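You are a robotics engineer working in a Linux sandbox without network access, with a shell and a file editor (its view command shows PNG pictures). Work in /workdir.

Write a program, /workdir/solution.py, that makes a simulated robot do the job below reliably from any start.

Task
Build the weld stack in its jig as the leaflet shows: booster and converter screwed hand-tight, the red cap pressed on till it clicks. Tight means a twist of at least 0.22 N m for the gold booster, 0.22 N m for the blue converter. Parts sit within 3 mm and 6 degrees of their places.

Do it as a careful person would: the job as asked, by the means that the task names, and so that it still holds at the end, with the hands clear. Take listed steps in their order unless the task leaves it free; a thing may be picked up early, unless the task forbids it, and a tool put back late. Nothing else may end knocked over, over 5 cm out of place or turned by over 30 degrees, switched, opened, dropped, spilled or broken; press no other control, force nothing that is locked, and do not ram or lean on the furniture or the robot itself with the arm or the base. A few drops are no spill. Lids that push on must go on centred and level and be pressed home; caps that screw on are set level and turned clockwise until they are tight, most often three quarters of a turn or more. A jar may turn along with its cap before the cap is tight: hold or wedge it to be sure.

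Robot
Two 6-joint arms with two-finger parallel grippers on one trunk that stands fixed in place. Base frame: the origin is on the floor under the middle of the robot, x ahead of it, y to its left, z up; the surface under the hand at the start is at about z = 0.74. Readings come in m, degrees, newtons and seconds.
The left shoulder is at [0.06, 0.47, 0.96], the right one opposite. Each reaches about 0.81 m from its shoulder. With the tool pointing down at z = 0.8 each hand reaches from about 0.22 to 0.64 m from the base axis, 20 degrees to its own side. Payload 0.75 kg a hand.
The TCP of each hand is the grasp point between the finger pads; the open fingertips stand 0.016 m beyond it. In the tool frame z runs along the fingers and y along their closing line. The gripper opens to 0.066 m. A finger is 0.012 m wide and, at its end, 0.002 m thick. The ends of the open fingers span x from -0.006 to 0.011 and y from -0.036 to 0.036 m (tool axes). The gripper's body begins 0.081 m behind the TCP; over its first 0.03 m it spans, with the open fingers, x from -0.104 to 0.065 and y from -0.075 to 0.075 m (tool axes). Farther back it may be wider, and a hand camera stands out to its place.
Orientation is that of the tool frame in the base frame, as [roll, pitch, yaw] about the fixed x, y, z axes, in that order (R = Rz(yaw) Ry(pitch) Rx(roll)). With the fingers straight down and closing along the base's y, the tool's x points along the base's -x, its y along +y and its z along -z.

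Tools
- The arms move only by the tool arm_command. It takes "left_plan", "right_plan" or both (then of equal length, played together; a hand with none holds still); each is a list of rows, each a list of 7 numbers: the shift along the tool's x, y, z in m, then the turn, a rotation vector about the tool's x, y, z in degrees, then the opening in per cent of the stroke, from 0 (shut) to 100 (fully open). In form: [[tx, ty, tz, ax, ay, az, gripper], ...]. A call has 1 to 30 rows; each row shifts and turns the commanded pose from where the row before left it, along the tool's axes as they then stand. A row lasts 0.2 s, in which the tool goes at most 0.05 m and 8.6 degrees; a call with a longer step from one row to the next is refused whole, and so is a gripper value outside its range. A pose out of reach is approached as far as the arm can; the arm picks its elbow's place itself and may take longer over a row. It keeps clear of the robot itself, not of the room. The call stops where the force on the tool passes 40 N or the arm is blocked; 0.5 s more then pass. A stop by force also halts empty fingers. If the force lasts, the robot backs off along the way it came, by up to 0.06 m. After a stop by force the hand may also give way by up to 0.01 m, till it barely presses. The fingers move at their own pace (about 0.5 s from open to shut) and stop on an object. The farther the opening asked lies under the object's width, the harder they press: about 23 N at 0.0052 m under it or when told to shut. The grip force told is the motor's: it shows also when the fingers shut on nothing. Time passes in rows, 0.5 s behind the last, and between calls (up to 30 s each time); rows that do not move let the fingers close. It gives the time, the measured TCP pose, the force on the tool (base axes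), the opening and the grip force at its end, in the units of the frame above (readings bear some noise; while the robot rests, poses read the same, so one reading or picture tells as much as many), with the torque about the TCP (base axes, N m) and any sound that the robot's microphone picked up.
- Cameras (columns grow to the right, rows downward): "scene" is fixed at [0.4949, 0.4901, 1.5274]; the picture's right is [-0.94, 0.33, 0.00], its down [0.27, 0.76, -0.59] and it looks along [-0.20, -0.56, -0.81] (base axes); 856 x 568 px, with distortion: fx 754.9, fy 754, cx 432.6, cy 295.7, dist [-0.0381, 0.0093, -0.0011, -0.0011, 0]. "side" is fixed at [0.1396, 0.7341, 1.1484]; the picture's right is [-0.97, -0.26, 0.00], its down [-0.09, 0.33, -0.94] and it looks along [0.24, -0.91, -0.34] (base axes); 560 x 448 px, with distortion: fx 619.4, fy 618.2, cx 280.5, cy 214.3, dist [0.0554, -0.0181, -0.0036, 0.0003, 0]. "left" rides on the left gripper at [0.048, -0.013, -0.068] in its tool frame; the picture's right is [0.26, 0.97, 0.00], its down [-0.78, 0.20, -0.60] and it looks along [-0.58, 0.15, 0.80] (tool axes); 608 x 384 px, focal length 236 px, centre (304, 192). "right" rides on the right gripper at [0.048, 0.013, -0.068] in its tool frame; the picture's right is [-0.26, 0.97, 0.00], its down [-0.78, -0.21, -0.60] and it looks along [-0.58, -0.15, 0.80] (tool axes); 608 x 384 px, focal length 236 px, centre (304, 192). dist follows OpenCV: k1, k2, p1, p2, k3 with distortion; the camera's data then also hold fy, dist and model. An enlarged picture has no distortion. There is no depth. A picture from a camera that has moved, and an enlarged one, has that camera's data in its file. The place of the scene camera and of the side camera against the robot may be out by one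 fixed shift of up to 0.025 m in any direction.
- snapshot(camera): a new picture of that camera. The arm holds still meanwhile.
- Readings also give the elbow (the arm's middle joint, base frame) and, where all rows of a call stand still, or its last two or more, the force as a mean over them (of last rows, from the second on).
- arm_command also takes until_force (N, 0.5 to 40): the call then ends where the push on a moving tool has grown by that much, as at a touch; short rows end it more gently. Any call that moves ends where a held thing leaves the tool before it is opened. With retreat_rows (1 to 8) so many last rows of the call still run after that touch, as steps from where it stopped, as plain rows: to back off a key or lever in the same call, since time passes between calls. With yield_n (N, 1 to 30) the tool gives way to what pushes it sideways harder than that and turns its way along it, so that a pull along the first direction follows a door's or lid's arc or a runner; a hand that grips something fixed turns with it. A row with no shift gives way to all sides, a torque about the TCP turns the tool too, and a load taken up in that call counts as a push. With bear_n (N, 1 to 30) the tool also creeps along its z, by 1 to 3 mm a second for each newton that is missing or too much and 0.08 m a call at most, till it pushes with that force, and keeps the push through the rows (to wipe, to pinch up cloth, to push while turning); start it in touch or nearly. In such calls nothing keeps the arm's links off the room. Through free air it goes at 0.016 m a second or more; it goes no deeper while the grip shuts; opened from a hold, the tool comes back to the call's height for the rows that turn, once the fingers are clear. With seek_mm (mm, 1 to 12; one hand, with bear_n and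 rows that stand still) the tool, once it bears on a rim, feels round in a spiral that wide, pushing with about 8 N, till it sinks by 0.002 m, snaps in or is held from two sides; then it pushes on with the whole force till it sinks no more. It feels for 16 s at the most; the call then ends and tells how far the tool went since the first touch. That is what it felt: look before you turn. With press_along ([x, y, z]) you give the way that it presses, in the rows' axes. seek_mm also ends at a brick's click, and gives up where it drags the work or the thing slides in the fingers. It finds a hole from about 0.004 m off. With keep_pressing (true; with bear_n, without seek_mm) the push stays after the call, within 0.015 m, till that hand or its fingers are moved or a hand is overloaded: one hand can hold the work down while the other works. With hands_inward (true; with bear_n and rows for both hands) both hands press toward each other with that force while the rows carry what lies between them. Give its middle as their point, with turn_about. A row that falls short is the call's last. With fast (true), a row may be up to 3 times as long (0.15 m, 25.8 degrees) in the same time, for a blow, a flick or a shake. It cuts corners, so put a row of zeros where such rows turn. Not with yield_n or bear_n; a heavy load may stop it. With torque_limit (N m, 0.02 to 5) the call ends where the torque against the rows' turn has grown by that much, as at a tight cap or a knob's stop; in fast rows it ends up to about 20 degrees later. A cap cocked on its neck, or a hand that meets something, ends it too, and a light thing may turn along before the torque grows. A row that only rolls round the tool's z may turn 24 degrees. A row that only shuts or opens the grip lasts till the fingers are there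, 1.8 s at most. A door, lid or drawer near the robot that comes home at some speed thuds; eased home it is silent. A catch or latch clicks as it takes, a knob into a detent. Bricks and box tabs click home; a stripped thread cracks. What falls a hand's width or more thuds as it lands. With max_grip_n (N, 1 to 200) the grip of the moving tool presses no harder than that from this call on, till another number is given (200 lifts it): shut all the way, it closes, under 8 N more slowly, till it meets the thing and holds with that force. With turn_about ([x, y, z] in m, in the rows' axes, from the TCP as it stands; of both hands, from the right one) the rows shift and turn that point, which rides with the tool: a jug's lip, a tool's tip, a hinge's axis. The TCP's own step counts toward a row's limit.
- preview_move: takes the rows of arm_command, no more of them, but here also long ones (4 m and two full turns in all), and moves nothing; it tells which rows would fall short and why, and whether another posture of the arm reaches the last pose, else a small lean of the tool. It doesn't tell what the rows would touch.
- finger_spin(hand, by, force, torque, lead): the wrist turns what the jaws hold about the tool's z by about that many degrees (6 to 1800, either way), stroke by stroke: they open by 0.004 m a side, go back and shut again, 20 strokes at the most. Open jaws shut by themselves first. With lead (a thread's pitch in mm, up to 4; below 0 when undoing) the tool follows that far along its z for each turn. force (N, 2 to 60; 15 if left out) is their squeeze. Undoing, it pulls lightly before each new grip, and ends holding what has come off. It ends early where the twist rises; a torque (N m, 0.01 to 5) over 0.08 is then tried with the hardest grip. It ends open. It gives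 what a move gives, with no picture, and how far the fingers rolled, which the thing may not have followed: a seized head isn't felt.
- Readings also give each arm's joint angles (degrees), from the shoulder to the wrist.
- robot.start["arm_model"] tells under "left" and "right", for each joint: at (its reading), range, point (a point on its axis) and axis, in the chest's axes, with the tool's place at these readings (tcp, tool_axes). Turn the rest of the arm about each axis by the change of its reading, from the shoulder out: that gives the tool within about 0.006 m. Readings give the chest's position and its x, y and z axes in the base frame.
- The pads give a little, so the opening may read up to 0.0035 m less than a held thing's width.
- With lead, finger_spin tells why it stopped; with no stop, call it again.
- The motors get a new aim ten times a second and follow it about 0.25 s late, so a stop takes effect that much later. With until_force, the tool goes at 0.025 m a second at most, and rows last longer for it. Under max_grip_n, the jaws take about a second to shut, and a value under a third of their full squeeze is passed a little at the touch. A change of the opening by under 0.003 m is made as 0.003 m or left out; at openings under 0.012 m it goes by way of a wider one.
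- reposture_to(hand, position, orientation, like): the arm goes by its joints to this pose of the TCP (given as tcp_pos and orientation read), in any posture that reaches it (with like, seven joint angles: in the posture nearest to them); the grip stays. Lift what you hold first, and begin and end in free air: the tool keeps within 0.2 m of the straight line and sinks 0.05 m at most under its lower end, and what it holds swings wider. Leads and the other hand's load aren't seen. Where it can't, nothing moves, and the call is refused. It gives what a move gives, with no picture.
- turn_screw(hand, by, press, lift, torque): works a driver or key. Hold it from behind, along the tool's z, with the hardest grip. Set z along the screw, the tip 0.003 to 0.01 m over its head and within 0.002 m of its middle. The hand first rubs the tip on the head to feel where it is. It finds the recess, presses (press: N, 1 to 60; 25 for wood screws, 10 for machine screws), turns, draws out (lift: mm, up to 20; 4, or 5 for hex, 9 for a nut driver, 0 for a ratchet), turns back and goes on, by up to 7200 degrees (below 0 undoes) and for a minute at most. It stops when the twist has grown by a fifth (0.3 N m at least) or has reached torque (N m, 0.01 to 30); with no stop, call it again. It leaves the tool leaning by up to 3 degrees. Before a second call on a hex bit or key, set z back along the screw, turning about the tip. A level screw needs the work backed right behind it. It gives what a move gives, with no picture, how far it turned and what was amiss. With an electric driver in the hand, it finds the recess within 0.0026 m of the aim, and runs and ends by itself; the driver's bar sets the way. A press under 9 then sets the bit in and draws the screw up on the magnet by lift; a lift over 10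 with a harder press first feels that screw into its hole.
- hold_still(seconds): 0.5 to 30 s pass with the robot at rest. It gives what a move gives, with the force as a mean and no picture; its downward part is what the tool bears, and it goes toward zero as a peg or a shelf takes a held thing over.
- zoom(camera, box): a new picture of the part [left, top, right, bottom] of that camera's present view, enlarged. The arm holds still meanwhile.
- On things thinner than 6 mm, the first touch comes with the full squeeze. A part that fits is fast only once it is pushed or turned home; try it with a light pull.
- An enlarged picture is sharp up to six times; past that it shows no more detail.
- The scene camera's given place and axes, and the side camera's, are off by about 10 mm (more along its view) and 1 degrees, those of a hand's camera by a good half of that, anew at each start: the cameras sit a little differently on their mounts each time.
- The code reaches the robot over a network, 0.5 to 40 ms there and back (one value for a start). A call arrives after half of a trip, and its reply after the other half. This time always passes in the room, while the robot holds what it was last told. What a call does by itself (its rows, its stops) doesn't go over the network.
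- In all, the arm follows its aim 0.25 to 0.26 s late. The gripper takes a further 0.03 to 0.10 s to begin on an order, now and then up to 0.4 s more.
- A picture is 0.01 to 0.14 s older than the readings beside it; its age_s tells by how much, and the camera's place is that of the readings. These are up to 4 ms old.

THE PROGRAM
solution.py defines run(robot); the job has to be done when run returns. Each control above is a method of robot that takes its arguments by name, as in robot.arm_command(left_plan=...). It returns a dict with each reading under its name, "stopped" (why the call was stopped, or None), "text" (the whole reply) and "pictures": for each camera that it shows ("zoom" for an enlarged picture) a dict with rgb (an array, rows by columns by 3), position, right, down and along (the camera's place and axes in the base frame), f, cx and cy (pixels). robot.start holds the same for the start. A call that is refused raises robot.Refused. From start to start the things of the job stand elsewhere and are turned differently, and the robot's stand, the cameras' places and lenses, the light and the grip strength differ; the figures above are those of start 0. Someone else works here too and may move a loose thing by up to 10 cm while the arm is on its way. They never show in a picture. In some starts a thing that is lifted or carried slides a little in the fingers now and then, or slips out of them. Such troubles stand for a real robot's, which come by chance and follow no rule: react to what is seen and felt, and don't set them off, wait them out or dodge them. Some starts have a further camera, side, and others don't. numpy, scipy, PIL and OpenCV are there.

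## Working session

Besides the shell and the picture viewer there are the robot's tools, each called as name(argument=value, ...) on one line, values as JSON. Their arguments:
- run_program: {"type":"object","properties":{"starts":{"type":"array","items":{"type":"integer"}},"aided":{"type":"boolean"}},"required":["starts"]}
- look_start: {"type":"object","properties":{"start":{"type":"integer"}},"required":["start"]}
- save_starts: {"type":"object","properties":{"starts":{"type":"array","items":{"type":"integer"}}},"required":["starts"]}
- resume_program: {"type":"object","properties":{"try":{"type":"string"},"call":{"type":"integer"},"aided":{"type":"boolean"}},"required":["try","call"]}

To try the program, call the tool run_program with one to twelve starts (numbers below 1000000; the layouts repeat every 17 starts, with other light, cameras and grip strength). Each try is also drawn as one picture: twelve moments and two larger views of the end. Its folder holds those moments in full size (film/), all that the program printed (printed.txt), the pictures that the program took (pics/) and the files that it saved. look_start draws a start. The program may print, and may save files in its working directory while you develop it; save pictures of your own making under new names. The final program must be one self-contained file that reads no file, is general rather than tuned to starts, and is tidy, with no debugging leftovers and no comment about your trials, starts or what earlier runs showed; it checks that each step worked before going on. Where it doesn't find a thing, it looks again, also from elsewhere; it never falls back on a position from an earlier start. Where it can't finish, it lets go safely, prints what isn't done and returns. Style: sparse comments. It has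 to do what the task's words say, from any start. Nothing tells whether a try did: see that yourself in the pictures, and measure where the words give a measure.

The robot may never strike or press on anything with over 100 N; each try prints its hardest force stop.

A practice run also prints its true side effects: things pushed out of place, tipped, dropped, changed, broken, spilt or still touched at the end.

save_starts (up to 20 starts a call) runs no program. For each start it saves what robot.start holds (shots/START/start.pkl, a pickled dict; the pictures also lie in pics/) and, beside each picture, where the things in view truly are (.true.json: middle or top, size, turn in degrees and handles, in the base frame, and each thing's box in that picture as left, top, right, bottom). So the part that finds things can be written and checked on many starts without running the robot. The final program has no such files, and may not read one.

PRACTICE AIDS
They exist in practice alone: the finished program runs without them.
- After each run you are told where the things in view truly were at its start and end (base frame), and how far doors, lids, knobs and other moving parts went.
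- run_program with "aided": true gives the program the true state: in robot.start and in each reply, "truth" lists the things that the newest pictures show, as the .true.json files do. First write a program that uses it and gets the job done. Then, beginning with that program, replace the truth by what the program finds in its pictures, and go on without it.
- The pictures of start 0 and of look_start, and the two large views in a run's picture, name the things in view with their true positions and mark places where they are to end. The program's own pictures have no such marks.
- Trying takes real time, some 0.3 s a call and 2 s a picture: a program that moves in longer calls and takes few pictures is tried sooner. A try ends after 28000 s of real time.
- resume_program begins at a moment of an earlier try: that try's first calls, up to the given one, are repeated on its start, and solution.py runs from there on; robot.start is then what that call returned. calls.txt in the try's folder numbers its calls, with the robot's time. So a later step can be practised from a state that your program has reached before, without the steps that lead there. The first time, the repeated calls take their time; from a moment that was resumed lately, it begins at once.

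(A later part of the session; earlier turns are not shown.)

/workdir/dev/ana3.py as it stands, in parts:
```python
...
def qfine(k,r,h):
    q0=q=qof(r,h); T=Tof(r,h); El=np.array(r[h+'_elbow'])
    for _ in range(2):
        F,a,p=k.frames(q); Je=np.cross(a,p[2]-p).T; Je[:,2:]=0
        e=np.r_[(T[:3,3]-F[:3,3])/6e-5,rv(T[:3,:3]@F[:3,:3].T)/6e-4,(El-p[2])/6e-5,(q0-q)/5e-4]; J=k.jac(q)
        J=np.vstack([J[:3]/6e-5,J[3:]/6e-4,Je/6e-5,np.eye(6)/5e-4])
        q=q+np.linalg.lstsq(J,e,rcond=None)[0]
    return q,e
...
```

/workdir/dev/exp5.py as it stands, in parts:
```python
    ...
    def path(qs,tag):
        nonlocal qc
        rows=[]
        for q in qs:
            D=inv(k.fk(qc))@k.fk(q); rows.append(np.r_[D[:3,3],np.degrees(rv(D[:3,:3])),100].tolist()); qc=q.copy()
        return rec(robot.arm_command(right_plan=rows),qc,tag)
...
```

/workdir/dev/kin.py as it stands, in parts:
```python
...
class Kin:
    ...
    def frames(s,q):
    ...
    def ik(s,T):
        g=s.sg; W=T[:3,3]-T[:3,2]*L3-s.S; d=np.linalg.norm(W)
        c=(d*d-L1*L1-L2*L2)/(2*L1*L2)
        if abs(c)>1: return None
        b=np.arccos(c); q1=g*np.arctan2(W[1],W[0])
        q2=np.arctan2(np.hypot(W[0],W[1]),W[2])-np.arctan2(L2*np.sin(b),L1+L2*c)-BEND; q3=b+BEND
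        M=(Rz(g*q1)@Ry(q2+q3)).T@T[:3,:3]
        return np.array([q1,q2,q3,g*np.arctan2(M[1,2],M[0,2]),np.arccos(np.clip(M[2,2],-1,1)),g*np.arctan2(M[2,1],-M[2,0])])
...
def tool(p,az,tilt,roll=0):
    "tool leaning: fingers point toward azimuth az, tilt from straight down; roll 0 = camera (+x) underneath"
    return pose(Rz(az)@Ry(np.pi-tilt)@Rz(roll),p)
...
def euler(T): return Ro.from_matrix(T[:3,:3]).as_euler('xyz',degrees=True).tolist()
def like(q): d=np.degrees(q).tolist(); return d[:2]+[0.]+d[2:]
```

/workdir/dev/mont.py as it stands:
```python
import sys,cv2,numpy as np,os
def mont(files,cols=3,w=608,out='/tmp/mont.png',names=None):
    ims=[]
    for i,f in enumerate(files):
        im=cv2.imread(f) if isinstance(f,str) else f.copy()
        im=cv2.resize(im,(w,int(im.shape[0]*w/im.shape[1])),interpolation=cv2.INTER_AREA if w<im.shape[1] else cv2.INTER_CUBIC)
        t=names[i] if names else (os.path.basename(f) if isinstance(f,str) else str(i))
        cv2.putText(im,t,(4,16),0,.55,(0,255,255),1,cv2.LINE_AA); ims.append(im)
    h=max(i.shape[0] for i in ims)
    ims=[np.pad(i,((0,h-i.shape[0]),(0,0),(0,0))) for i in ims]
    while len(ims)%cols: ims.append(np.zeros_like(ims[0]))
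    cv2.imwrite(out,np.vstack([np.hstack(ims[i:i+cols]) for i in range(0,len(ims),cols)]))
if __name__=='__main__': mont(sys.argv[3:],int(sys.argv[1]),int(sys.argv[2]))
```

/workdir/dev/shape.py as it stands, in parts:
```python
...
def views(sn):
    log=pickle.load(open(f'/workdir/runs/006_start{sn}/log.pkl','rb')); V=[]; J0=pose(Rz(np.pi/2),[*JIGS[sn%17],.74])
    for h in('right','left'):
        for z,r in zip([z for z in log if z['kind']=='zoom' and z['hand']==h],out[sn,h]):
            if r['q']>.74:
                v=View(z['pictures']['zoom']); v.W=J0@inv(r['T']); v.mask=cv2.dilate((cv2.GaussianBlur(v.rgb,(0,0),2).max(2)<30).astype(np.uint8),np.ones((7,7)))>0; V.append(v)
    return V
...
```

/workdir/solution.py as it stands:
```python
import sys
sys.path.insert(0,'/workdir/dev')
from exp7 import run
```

```bash
cd /workdir
python3 - <<'E'
import sys; sys.path.insert(0,'dev')
from ana3 import *
for sn in(0,7,8,17):
    log=pickle.load(open(f'runs/006_start{sn}/log.pkl','rb'))
    for h in('right','left'):
        k=Kin(h); R=[]; prev=None
        for r in log:
            if r['kind']=='go' and r['hand']==h:
                q,res=qfine(k,r,h); qc=k.ik(r['cmd']); T,a,p=k.frames(q); u=np.r_[np.cos(q[0]),k.sg*np.sin(q[0]),0]
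                C=p[3]+T[:3,2]*.03
                if prev is not None: R.append((np.degrees(qc-q),np.degrees(qc-prev),[(p[2]-k.S)@u,(C-k.S)@u,(C-p[2])@u]))
                prev=qc
        e,dq,g=[np.array(x) for x in zip(*R)]; out=[]
        for j in range(6):
            ok=abs(dq[:,j])>(3 if j==1 else 1.5); s=np.sign(dq[ok,j])
            G=g[ok,1]*.6+g[ok,0]*.4 if j==1 else g[ok,2]
            A=np.c_[G,s,s*G] if j in(1,2) else np.c_[np.ones(len(s)),s]
            x=np.linalg.lstsq(A,e[ok,j],rcond=None)[0]; out.append('J%d %s %.2f'%(j+1,x.round(2),(e[ok,j]-A@x).std()))
        print(sn,h[0],' | '.join(out))
E
cat > dev/exp8.py <<'E'
from kin import *; import pickle,os
def run(robot):
    log=[]
    def go(h,T): return robot.reposture_to(hand=h,position=T[:3,3].tolist(),orientation=euler(T),like=like(Kin(h).ik(T)))
    go('left',tool([.33,.4,1.02],0,0))
    for az,tilt in((.3,0),(1.87,0),(1.1,0.4)):
        r=go('right',tool([.36,-.12,.93],az,tilt)); log.append((r,robot.snapshot(camera='side')['pictures']['side'],robot.snapshot(camera='scene')['pictures']['scene']))
    pickle.dump(log,open('log.pkl','wb'))
E
sed -i 's/exp7/exp8/' solution.py
```

```text
0 r J1 [0.   0.15] 0.07 | J2 [-3.72  0.7   1.06] 0.16 | J3 [-1.27  1.24 -2.38] 0.37 | J4 [0.06 0.29] 0.28 | J5 [0.   0.41] 0.24 | J6 [-0.03  0.22] 0.24
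0 l J1 [-0.01  0.19] 0.06 | J2 [-3.84  0.68  1.71] 0.14 | J3 [-1.17 -0.19  2.6 ] 0.23 | J4 [-0.01  0.33] 0.23 | J5 [-0.08  0.28] 0.22 | J6 [0.03 0.34] 0.17
7 r J1 [0.   0.21] 0.08 | J2 [-3.89  0.89  1.09] 0.14 | J3 [-1.18  0.41  0.1 ] 0.29 | J4 [0.07 0.38] 0.24 | J5 [-0.06  0.4 ] 0.27 | J6 [-0.    0.31] 0.23
7 l J1 [-0.    0.21] 0.10 | J2 [-3.74  0.52  1.81] 0.13 | J3 [-1.37  0.63  0.21] 0.20 | J4 [0.12 0.38] 0.34 | J5 [-0.03  0.43] 0.19 | J6 [-0.02  0.29] 0.30
8 r J1 [0.  0.2] 0.09 | J2 [-3.82  0.66  1.73] 0.16 | J3 [-1.39 -0.48  3.94] 0.24 | J4 [0.08 0.35] 0.18 | J5 [-0.01  0.43] 0.21 | J6 [-0.03  0.25] 0.19
8 l J1 [-0.01  0.16] 0.07 | J2 [-3.78  1.02  0.8 ] 0.13 | J3 [-1.33  1.09 -1.56] 0.26 | J4 [0.07 0.42] 0.32 | J5 [-0.14  0.37] 0.25 | J6 [-0.01  0.34] 0.26
17 r J1 [0.01 0.17] 0.07 | J2 [-3.69  0.6   1.62] 0.15 | J3 [-1.03  0.21  1.57] 0.20 | J4 [0.07 0.33] 0.22 | J5 [-0.06  0.47] 0.19 | J6 [0.04 0.27] 0.21
17 l J1 [-0.    0.16] 0.06 | J2 [-3.88  0.78  1.4 ] 0.09 | J3 [-1.11 -0.17  2.41] 0.16 | J4 [0.02 0.3 ] 0.29 | J5 [-0.1   0.27] 0.21 | J6 [-0.04  0.36] 0.26
```

run_program(starts=[0])

```text
start 0: the program ran to its end; ended at 6 s after 10 calls; force stops 0; side effects: none; picture: runs/013_start0/film.png
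truly, at the start (base frame, m): silver horn middle [0.361, 0.04, 0.778], turned 89.0 degrees; copper washer middle [0.545, 0.14, 0.756], turned -84.0 degrees; black mounting ring middle [0.323, 0.185, 0.747], turned 24.0 degrees; copper washer middle [0.551, 0.082, 0.756], turned -84.0 degrees; gold booster middle [0.548, -0.131, 0.761], turned -93.0 degrees; blue converter middle [0.45, -0.147, 0.761], turned 111.0 degrees; red dust cap middle [0.361, -0.085, 0.748], turned 89.0 degrees; washer holder middle [0.548, 0.111, 0.749], turned -84.0 degrees; leaflet middle [0.71, -0.041, 0.873], turned -87.0 degrees
truly, at the end (base frame, m): silver horn middle [0.361, 0.04, 0.778], turned 89.0 degrees; copper washer middle [0.545, 0.14, 0.756], turned -84.0 degrees; black mounting ring middle [0.323, 0.185, 0.747], turned 24.0 degrees; copper washer middle [0.551, 0.082, 0.756], turned -84.0 degrees; gold booster middle [0.548, -0.131, 0.761], turned -93.0 degrees; blue converter middle [0.45, -0.147, 0.761], turned 111.0 degrees; red dust cap middle [0.361, -0.085, 0.748], turned 89.0 degrees; washer holder middle [0.548, 0.111, 0.749], turned -84.0 degrees; leaflet middle [0.71, -0.041, 0.873], turned -87.0 degrees
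```

```bash
cd /workdir; ls runs/013_start0/pics; python3 dev/mont.py 3 600 runs/013_start0/pics/*_side.png runs/013_start0/pics/*_scene.png; cat runs/013_start0/pics/*003*side.json
```

```text
000_left.json
000_left.png
000_right.json
000_right.png
000_scene.json
000_scene.png
000_side.json
000_side.png
003_side.json
003_side.png
004_scene.json
004_scene.png
006_side.json
006_side.png
007_scene.json
007_scene.png
009_side.json
009_side.png
010_scene.json
010_scene.png
{"position": [0.1396, 0.7341, 1.1484], "right": [-0.966, -0.2586, 0.0], "down": [-0.0871, 0.3252, -0.9416], "along": [0.2435, -0.9096, -0.3366], "f": 619.4, "cx": 280.5, "cy": 214.3, "fy": 618.2, "dist": [0.0554, -0.0181, -0.0036, 0.0003, 0], "model": "radial", "age_s": 0.048}
```

View /tmp/mont.png

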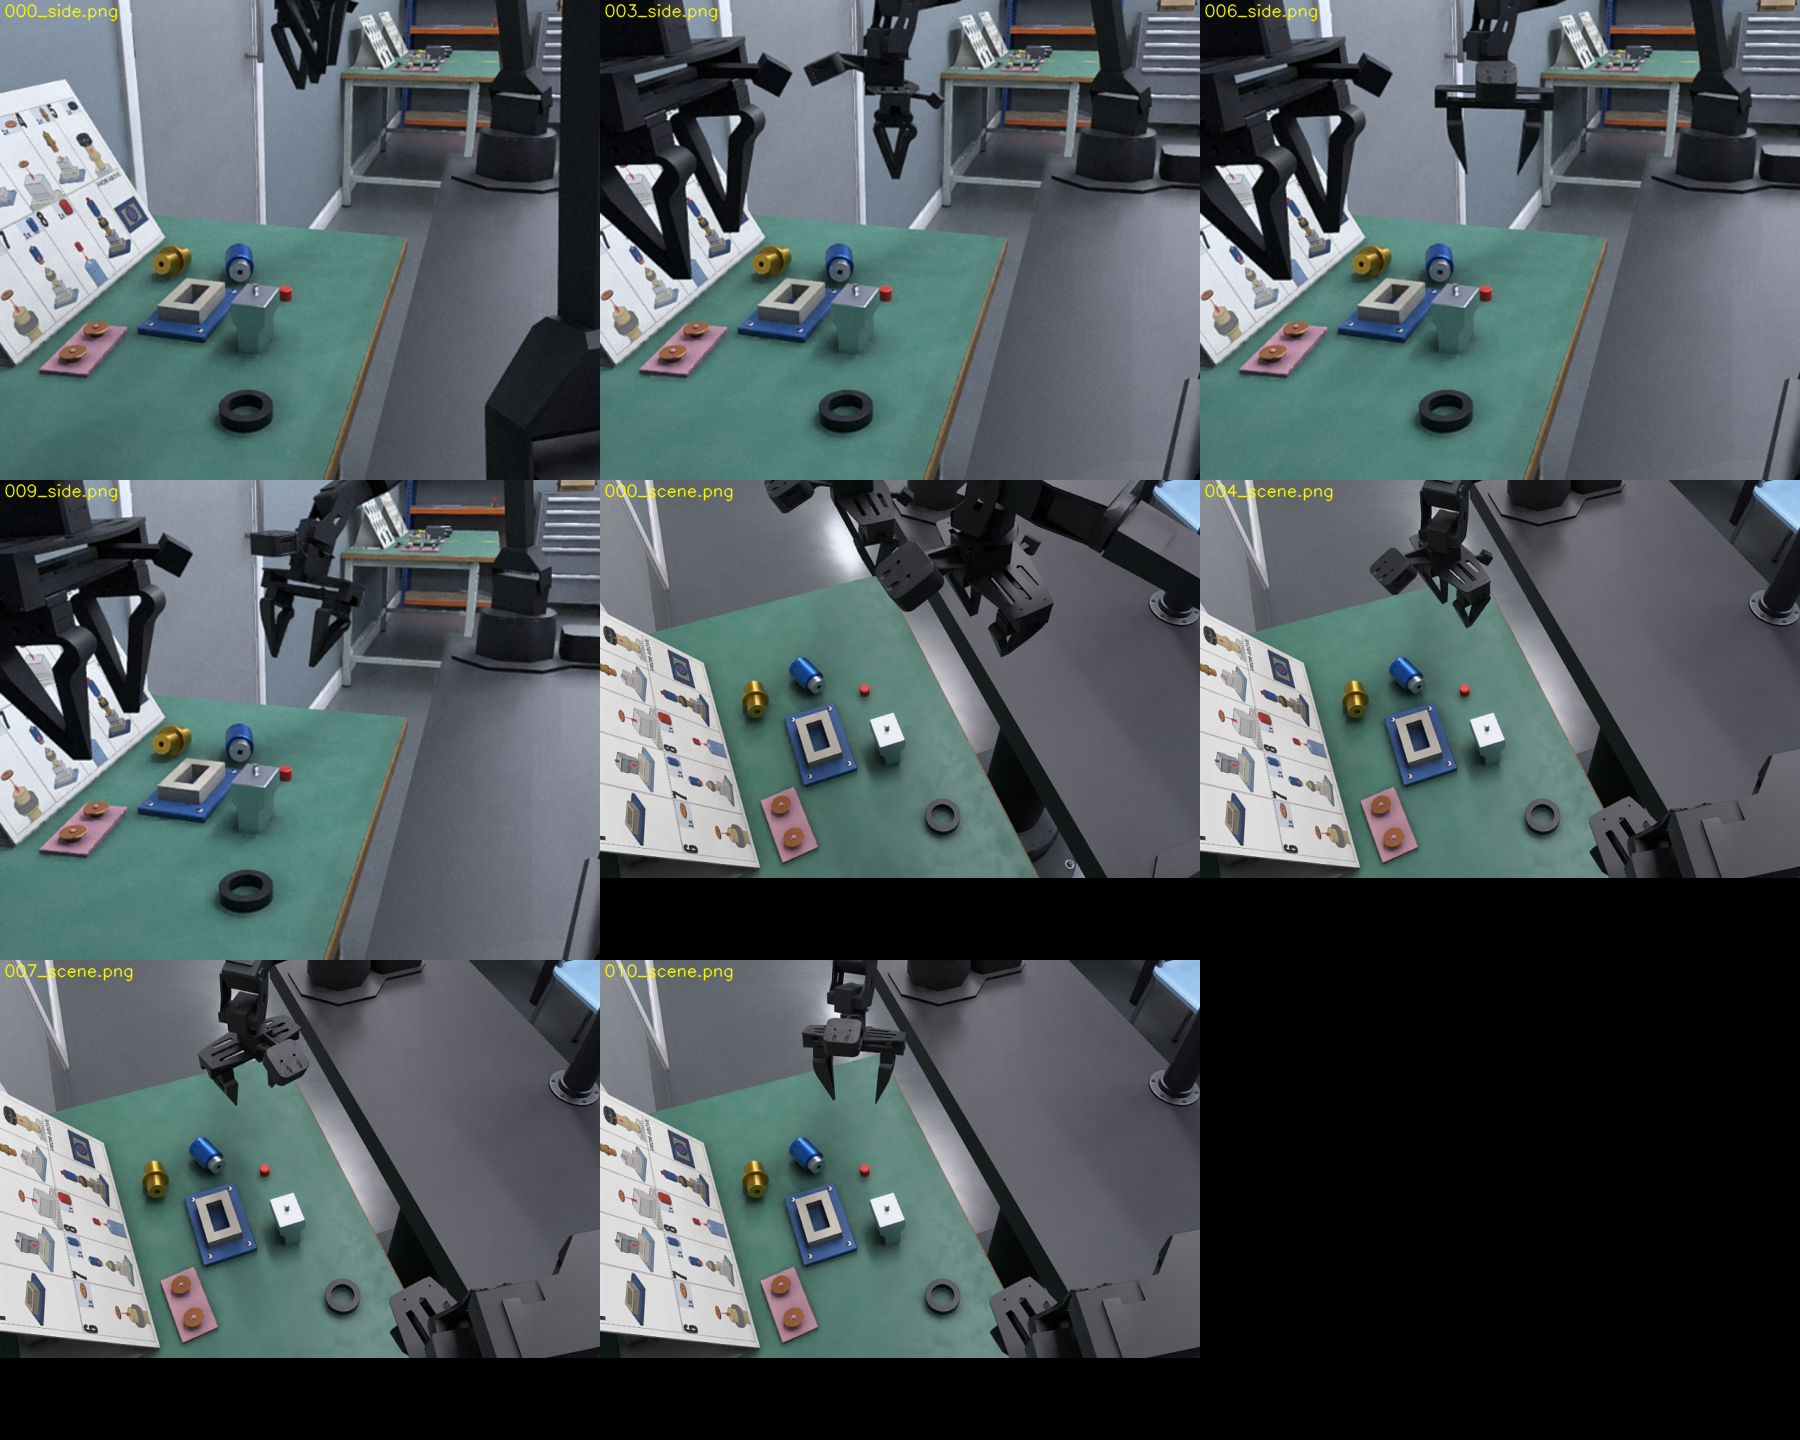

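```bash
cd /workdir; cat > dev/col1.py <<'E'
import sys,json,glob,cv2,numpy as np
np.set_printoptions(precision=2,suppress=True,linewidth=200)
tiles={}
for s in range(17):
    for cam in('scene','right','left'):
        im=cv2.imread(f'/workdir/shots/{s}/pics/000_{cam}.png')[:,:,::-1].astype(np.float32)
        hsv=cv2.cvtColor(im/255,cv2.COLOR_RGB2HSV); g=(hsv[...,0]>110)&(hsv[...,0]<185)&(hsv[...,1]>.2)&(hsv[...,2]>.12)
        mat=np.median(im[g],0); print(s,cam,mat,'%.2f'%g.mean(),end=' | ')
        n=np.clip(im*np.array([70,120,100])/mat,0,255).astype(np.uint8)
        for t in json.load(open(f'/workdir/shots/{s}/pics/000_{cam}.true.json'))['things']:
            l,tp,r,b=t['box']
            if t['name'] in('leaflet','copper washer') or min(l,tp)<0 or r>=im.shape[1] or b>=im.shape[0] or r-l<8 or b-tp<8: continue
            tiles.setdefault(t['name'],[]).append(cv2.resize(n[max(tp-3,0):b+3,max(l-3,0):r+3,::-1],(56,56),interpolation=cv2.INTER_CUBIC))
    print()
rows=[]
for k,v in tiles.items():
    v=(v+[np.zeros((56,56,3),np.uint8)]*50)[:50]; rows+=[np.hstack(v[:25]),np.hstack(v[25:])]
cv2.imwrite('/tmp/mont.png',np.vstack(rows))
E
python3 dev/col1.py
```

```text
0 scene [ 87. 125. 115.] 0.24 | 0 right [ 74. 111.  99.] 0.32 | Traceback (most recent call last):
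  File "/workdir/dev/col1.py", line 11, in <module>
    l,tp,r,b=t['box']
             ~^^^^^^^
KeyError: 'box'
```

View /tmp/mont.png

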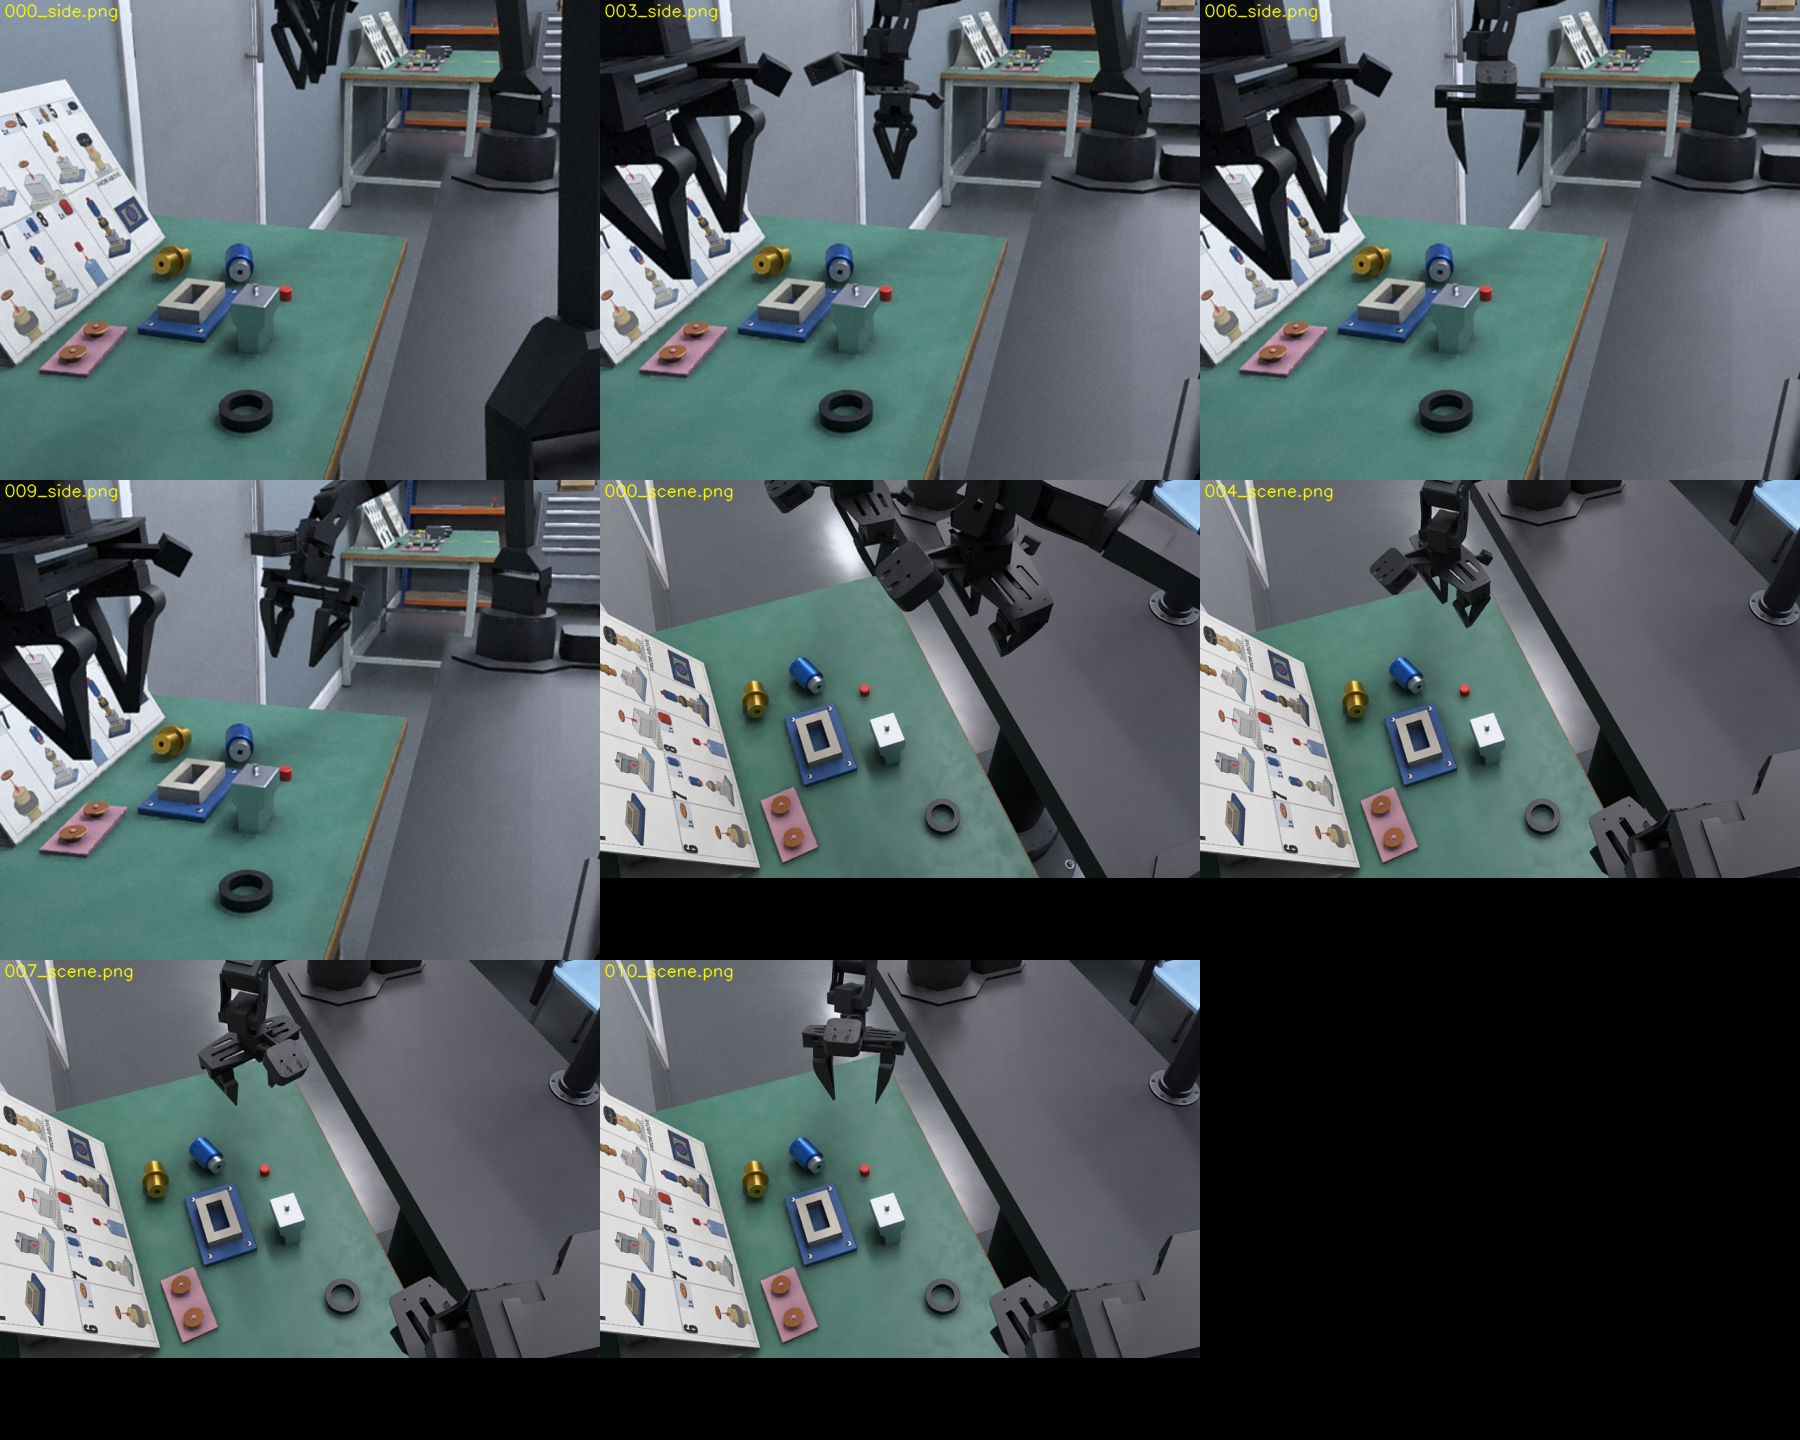

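```bash
cd /workdir; sed -i "s/l,tp,r,b=t\['box'\]/l,tp,r,b=t.get('box',[-1]*4)/" dev/col1.py; python3 dev/col1.py
```

```text
0 scene [ 87. 125. 115.] 0.24 | 0 right [ 74. 111.  99.] 0.32 | 0 left [ 85. 128. 111.] 0.25 | 
1 scene [ 79. 119. 109.] 0.20 | 1 right [ 85. 126. 112.] 0.36 | 1 left [102. 156. 140.] 0.31 | 
2 scene [ 94. 126. 108.] 0.12 | 2 right [ 77. 118. 105.] 0.30 | 2 left [ 84. 122. 108.] 0.28 | 
3 scene [ 91. 136. 115.] 0.26 | 3 right [108. 160. 137.] 0.21 | 3 left [ 99. 148. 124.] 0.33 | 
4 scene [ 83. 124. 113.] 0.19 | 4 right [ 87. 131. 116.] 0.34 | 4 left [110. 164. 151.] 0.27 | 
5 scene [ 98. 136. 120.] 0.18 | 5 right [ 82. 131. 120.] 0.33 | 5 left [ 88. 132. 117.] 0.28 | 
6 scene [111. 159. 145.] 0.19 | 6 right [ 82. 122. 109.] 0.30 | 6 left [ 88. 133. 120.] 0.33 | 
7 scene [ 87. 126. 109.] 0.21 | 7 right [ 93. 140. 126.] 0.18 | 7 left [ 97. 148. 131.] 0.32 | 
8 scene [114. 166. 141.] 0.24 | 8 right [ 96. 144. 123.] 0.30 | 8 left [ 93. 137. 117.] 0.27 | 
9 scene [113. 164. 151.] 0.17 | 9 right [ 84. 133. 126.] 0.28 | 9 left [ 98. 151. 136.] 0.37 | 
10 scene [111. 149. 133.] 0.17 | 10 right [ 91. 140. 123.] 0.27 | 10 left [103. 153. 133.] 0.35 | 
11 scene [ 99. 146. 122.] 0.28 | 11 right [ 75. 109.  86.] 0.34 | 11 left [137. 195. 164.] 0.28 | 
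12 scene [ 89. 131. 117.] 0.24 | 12 right [ 78. 123. 114.] 0.31 | 12 left [ 96. 148. 136.] 0.29 | 
13 scene [ 79. 122. 113.] 0.12 | 13 right [ 88. 135. 120.] 0.35 | 13 left [ 98. 148. 132.] 0.27 | 
14 scene [ 71. 109.  94.] 0.26 | 14 right [ 76. 116. 103.] 0.30 | 14 left [ 78. 118. 101.] 0.32 | 
15 scene [ 91. 141. 125.] 0.24 | 15 right [ 84. 130. 115.] 0.26 | 15 left [ 89. 136. 121.] 0.34 | 
16 scene [ 83. 117. 107.] 0.24 | 16 right [ 84. 125. 112.] 0.32 | 16 left [ 89. 145. 137.] 0.30 | 
```

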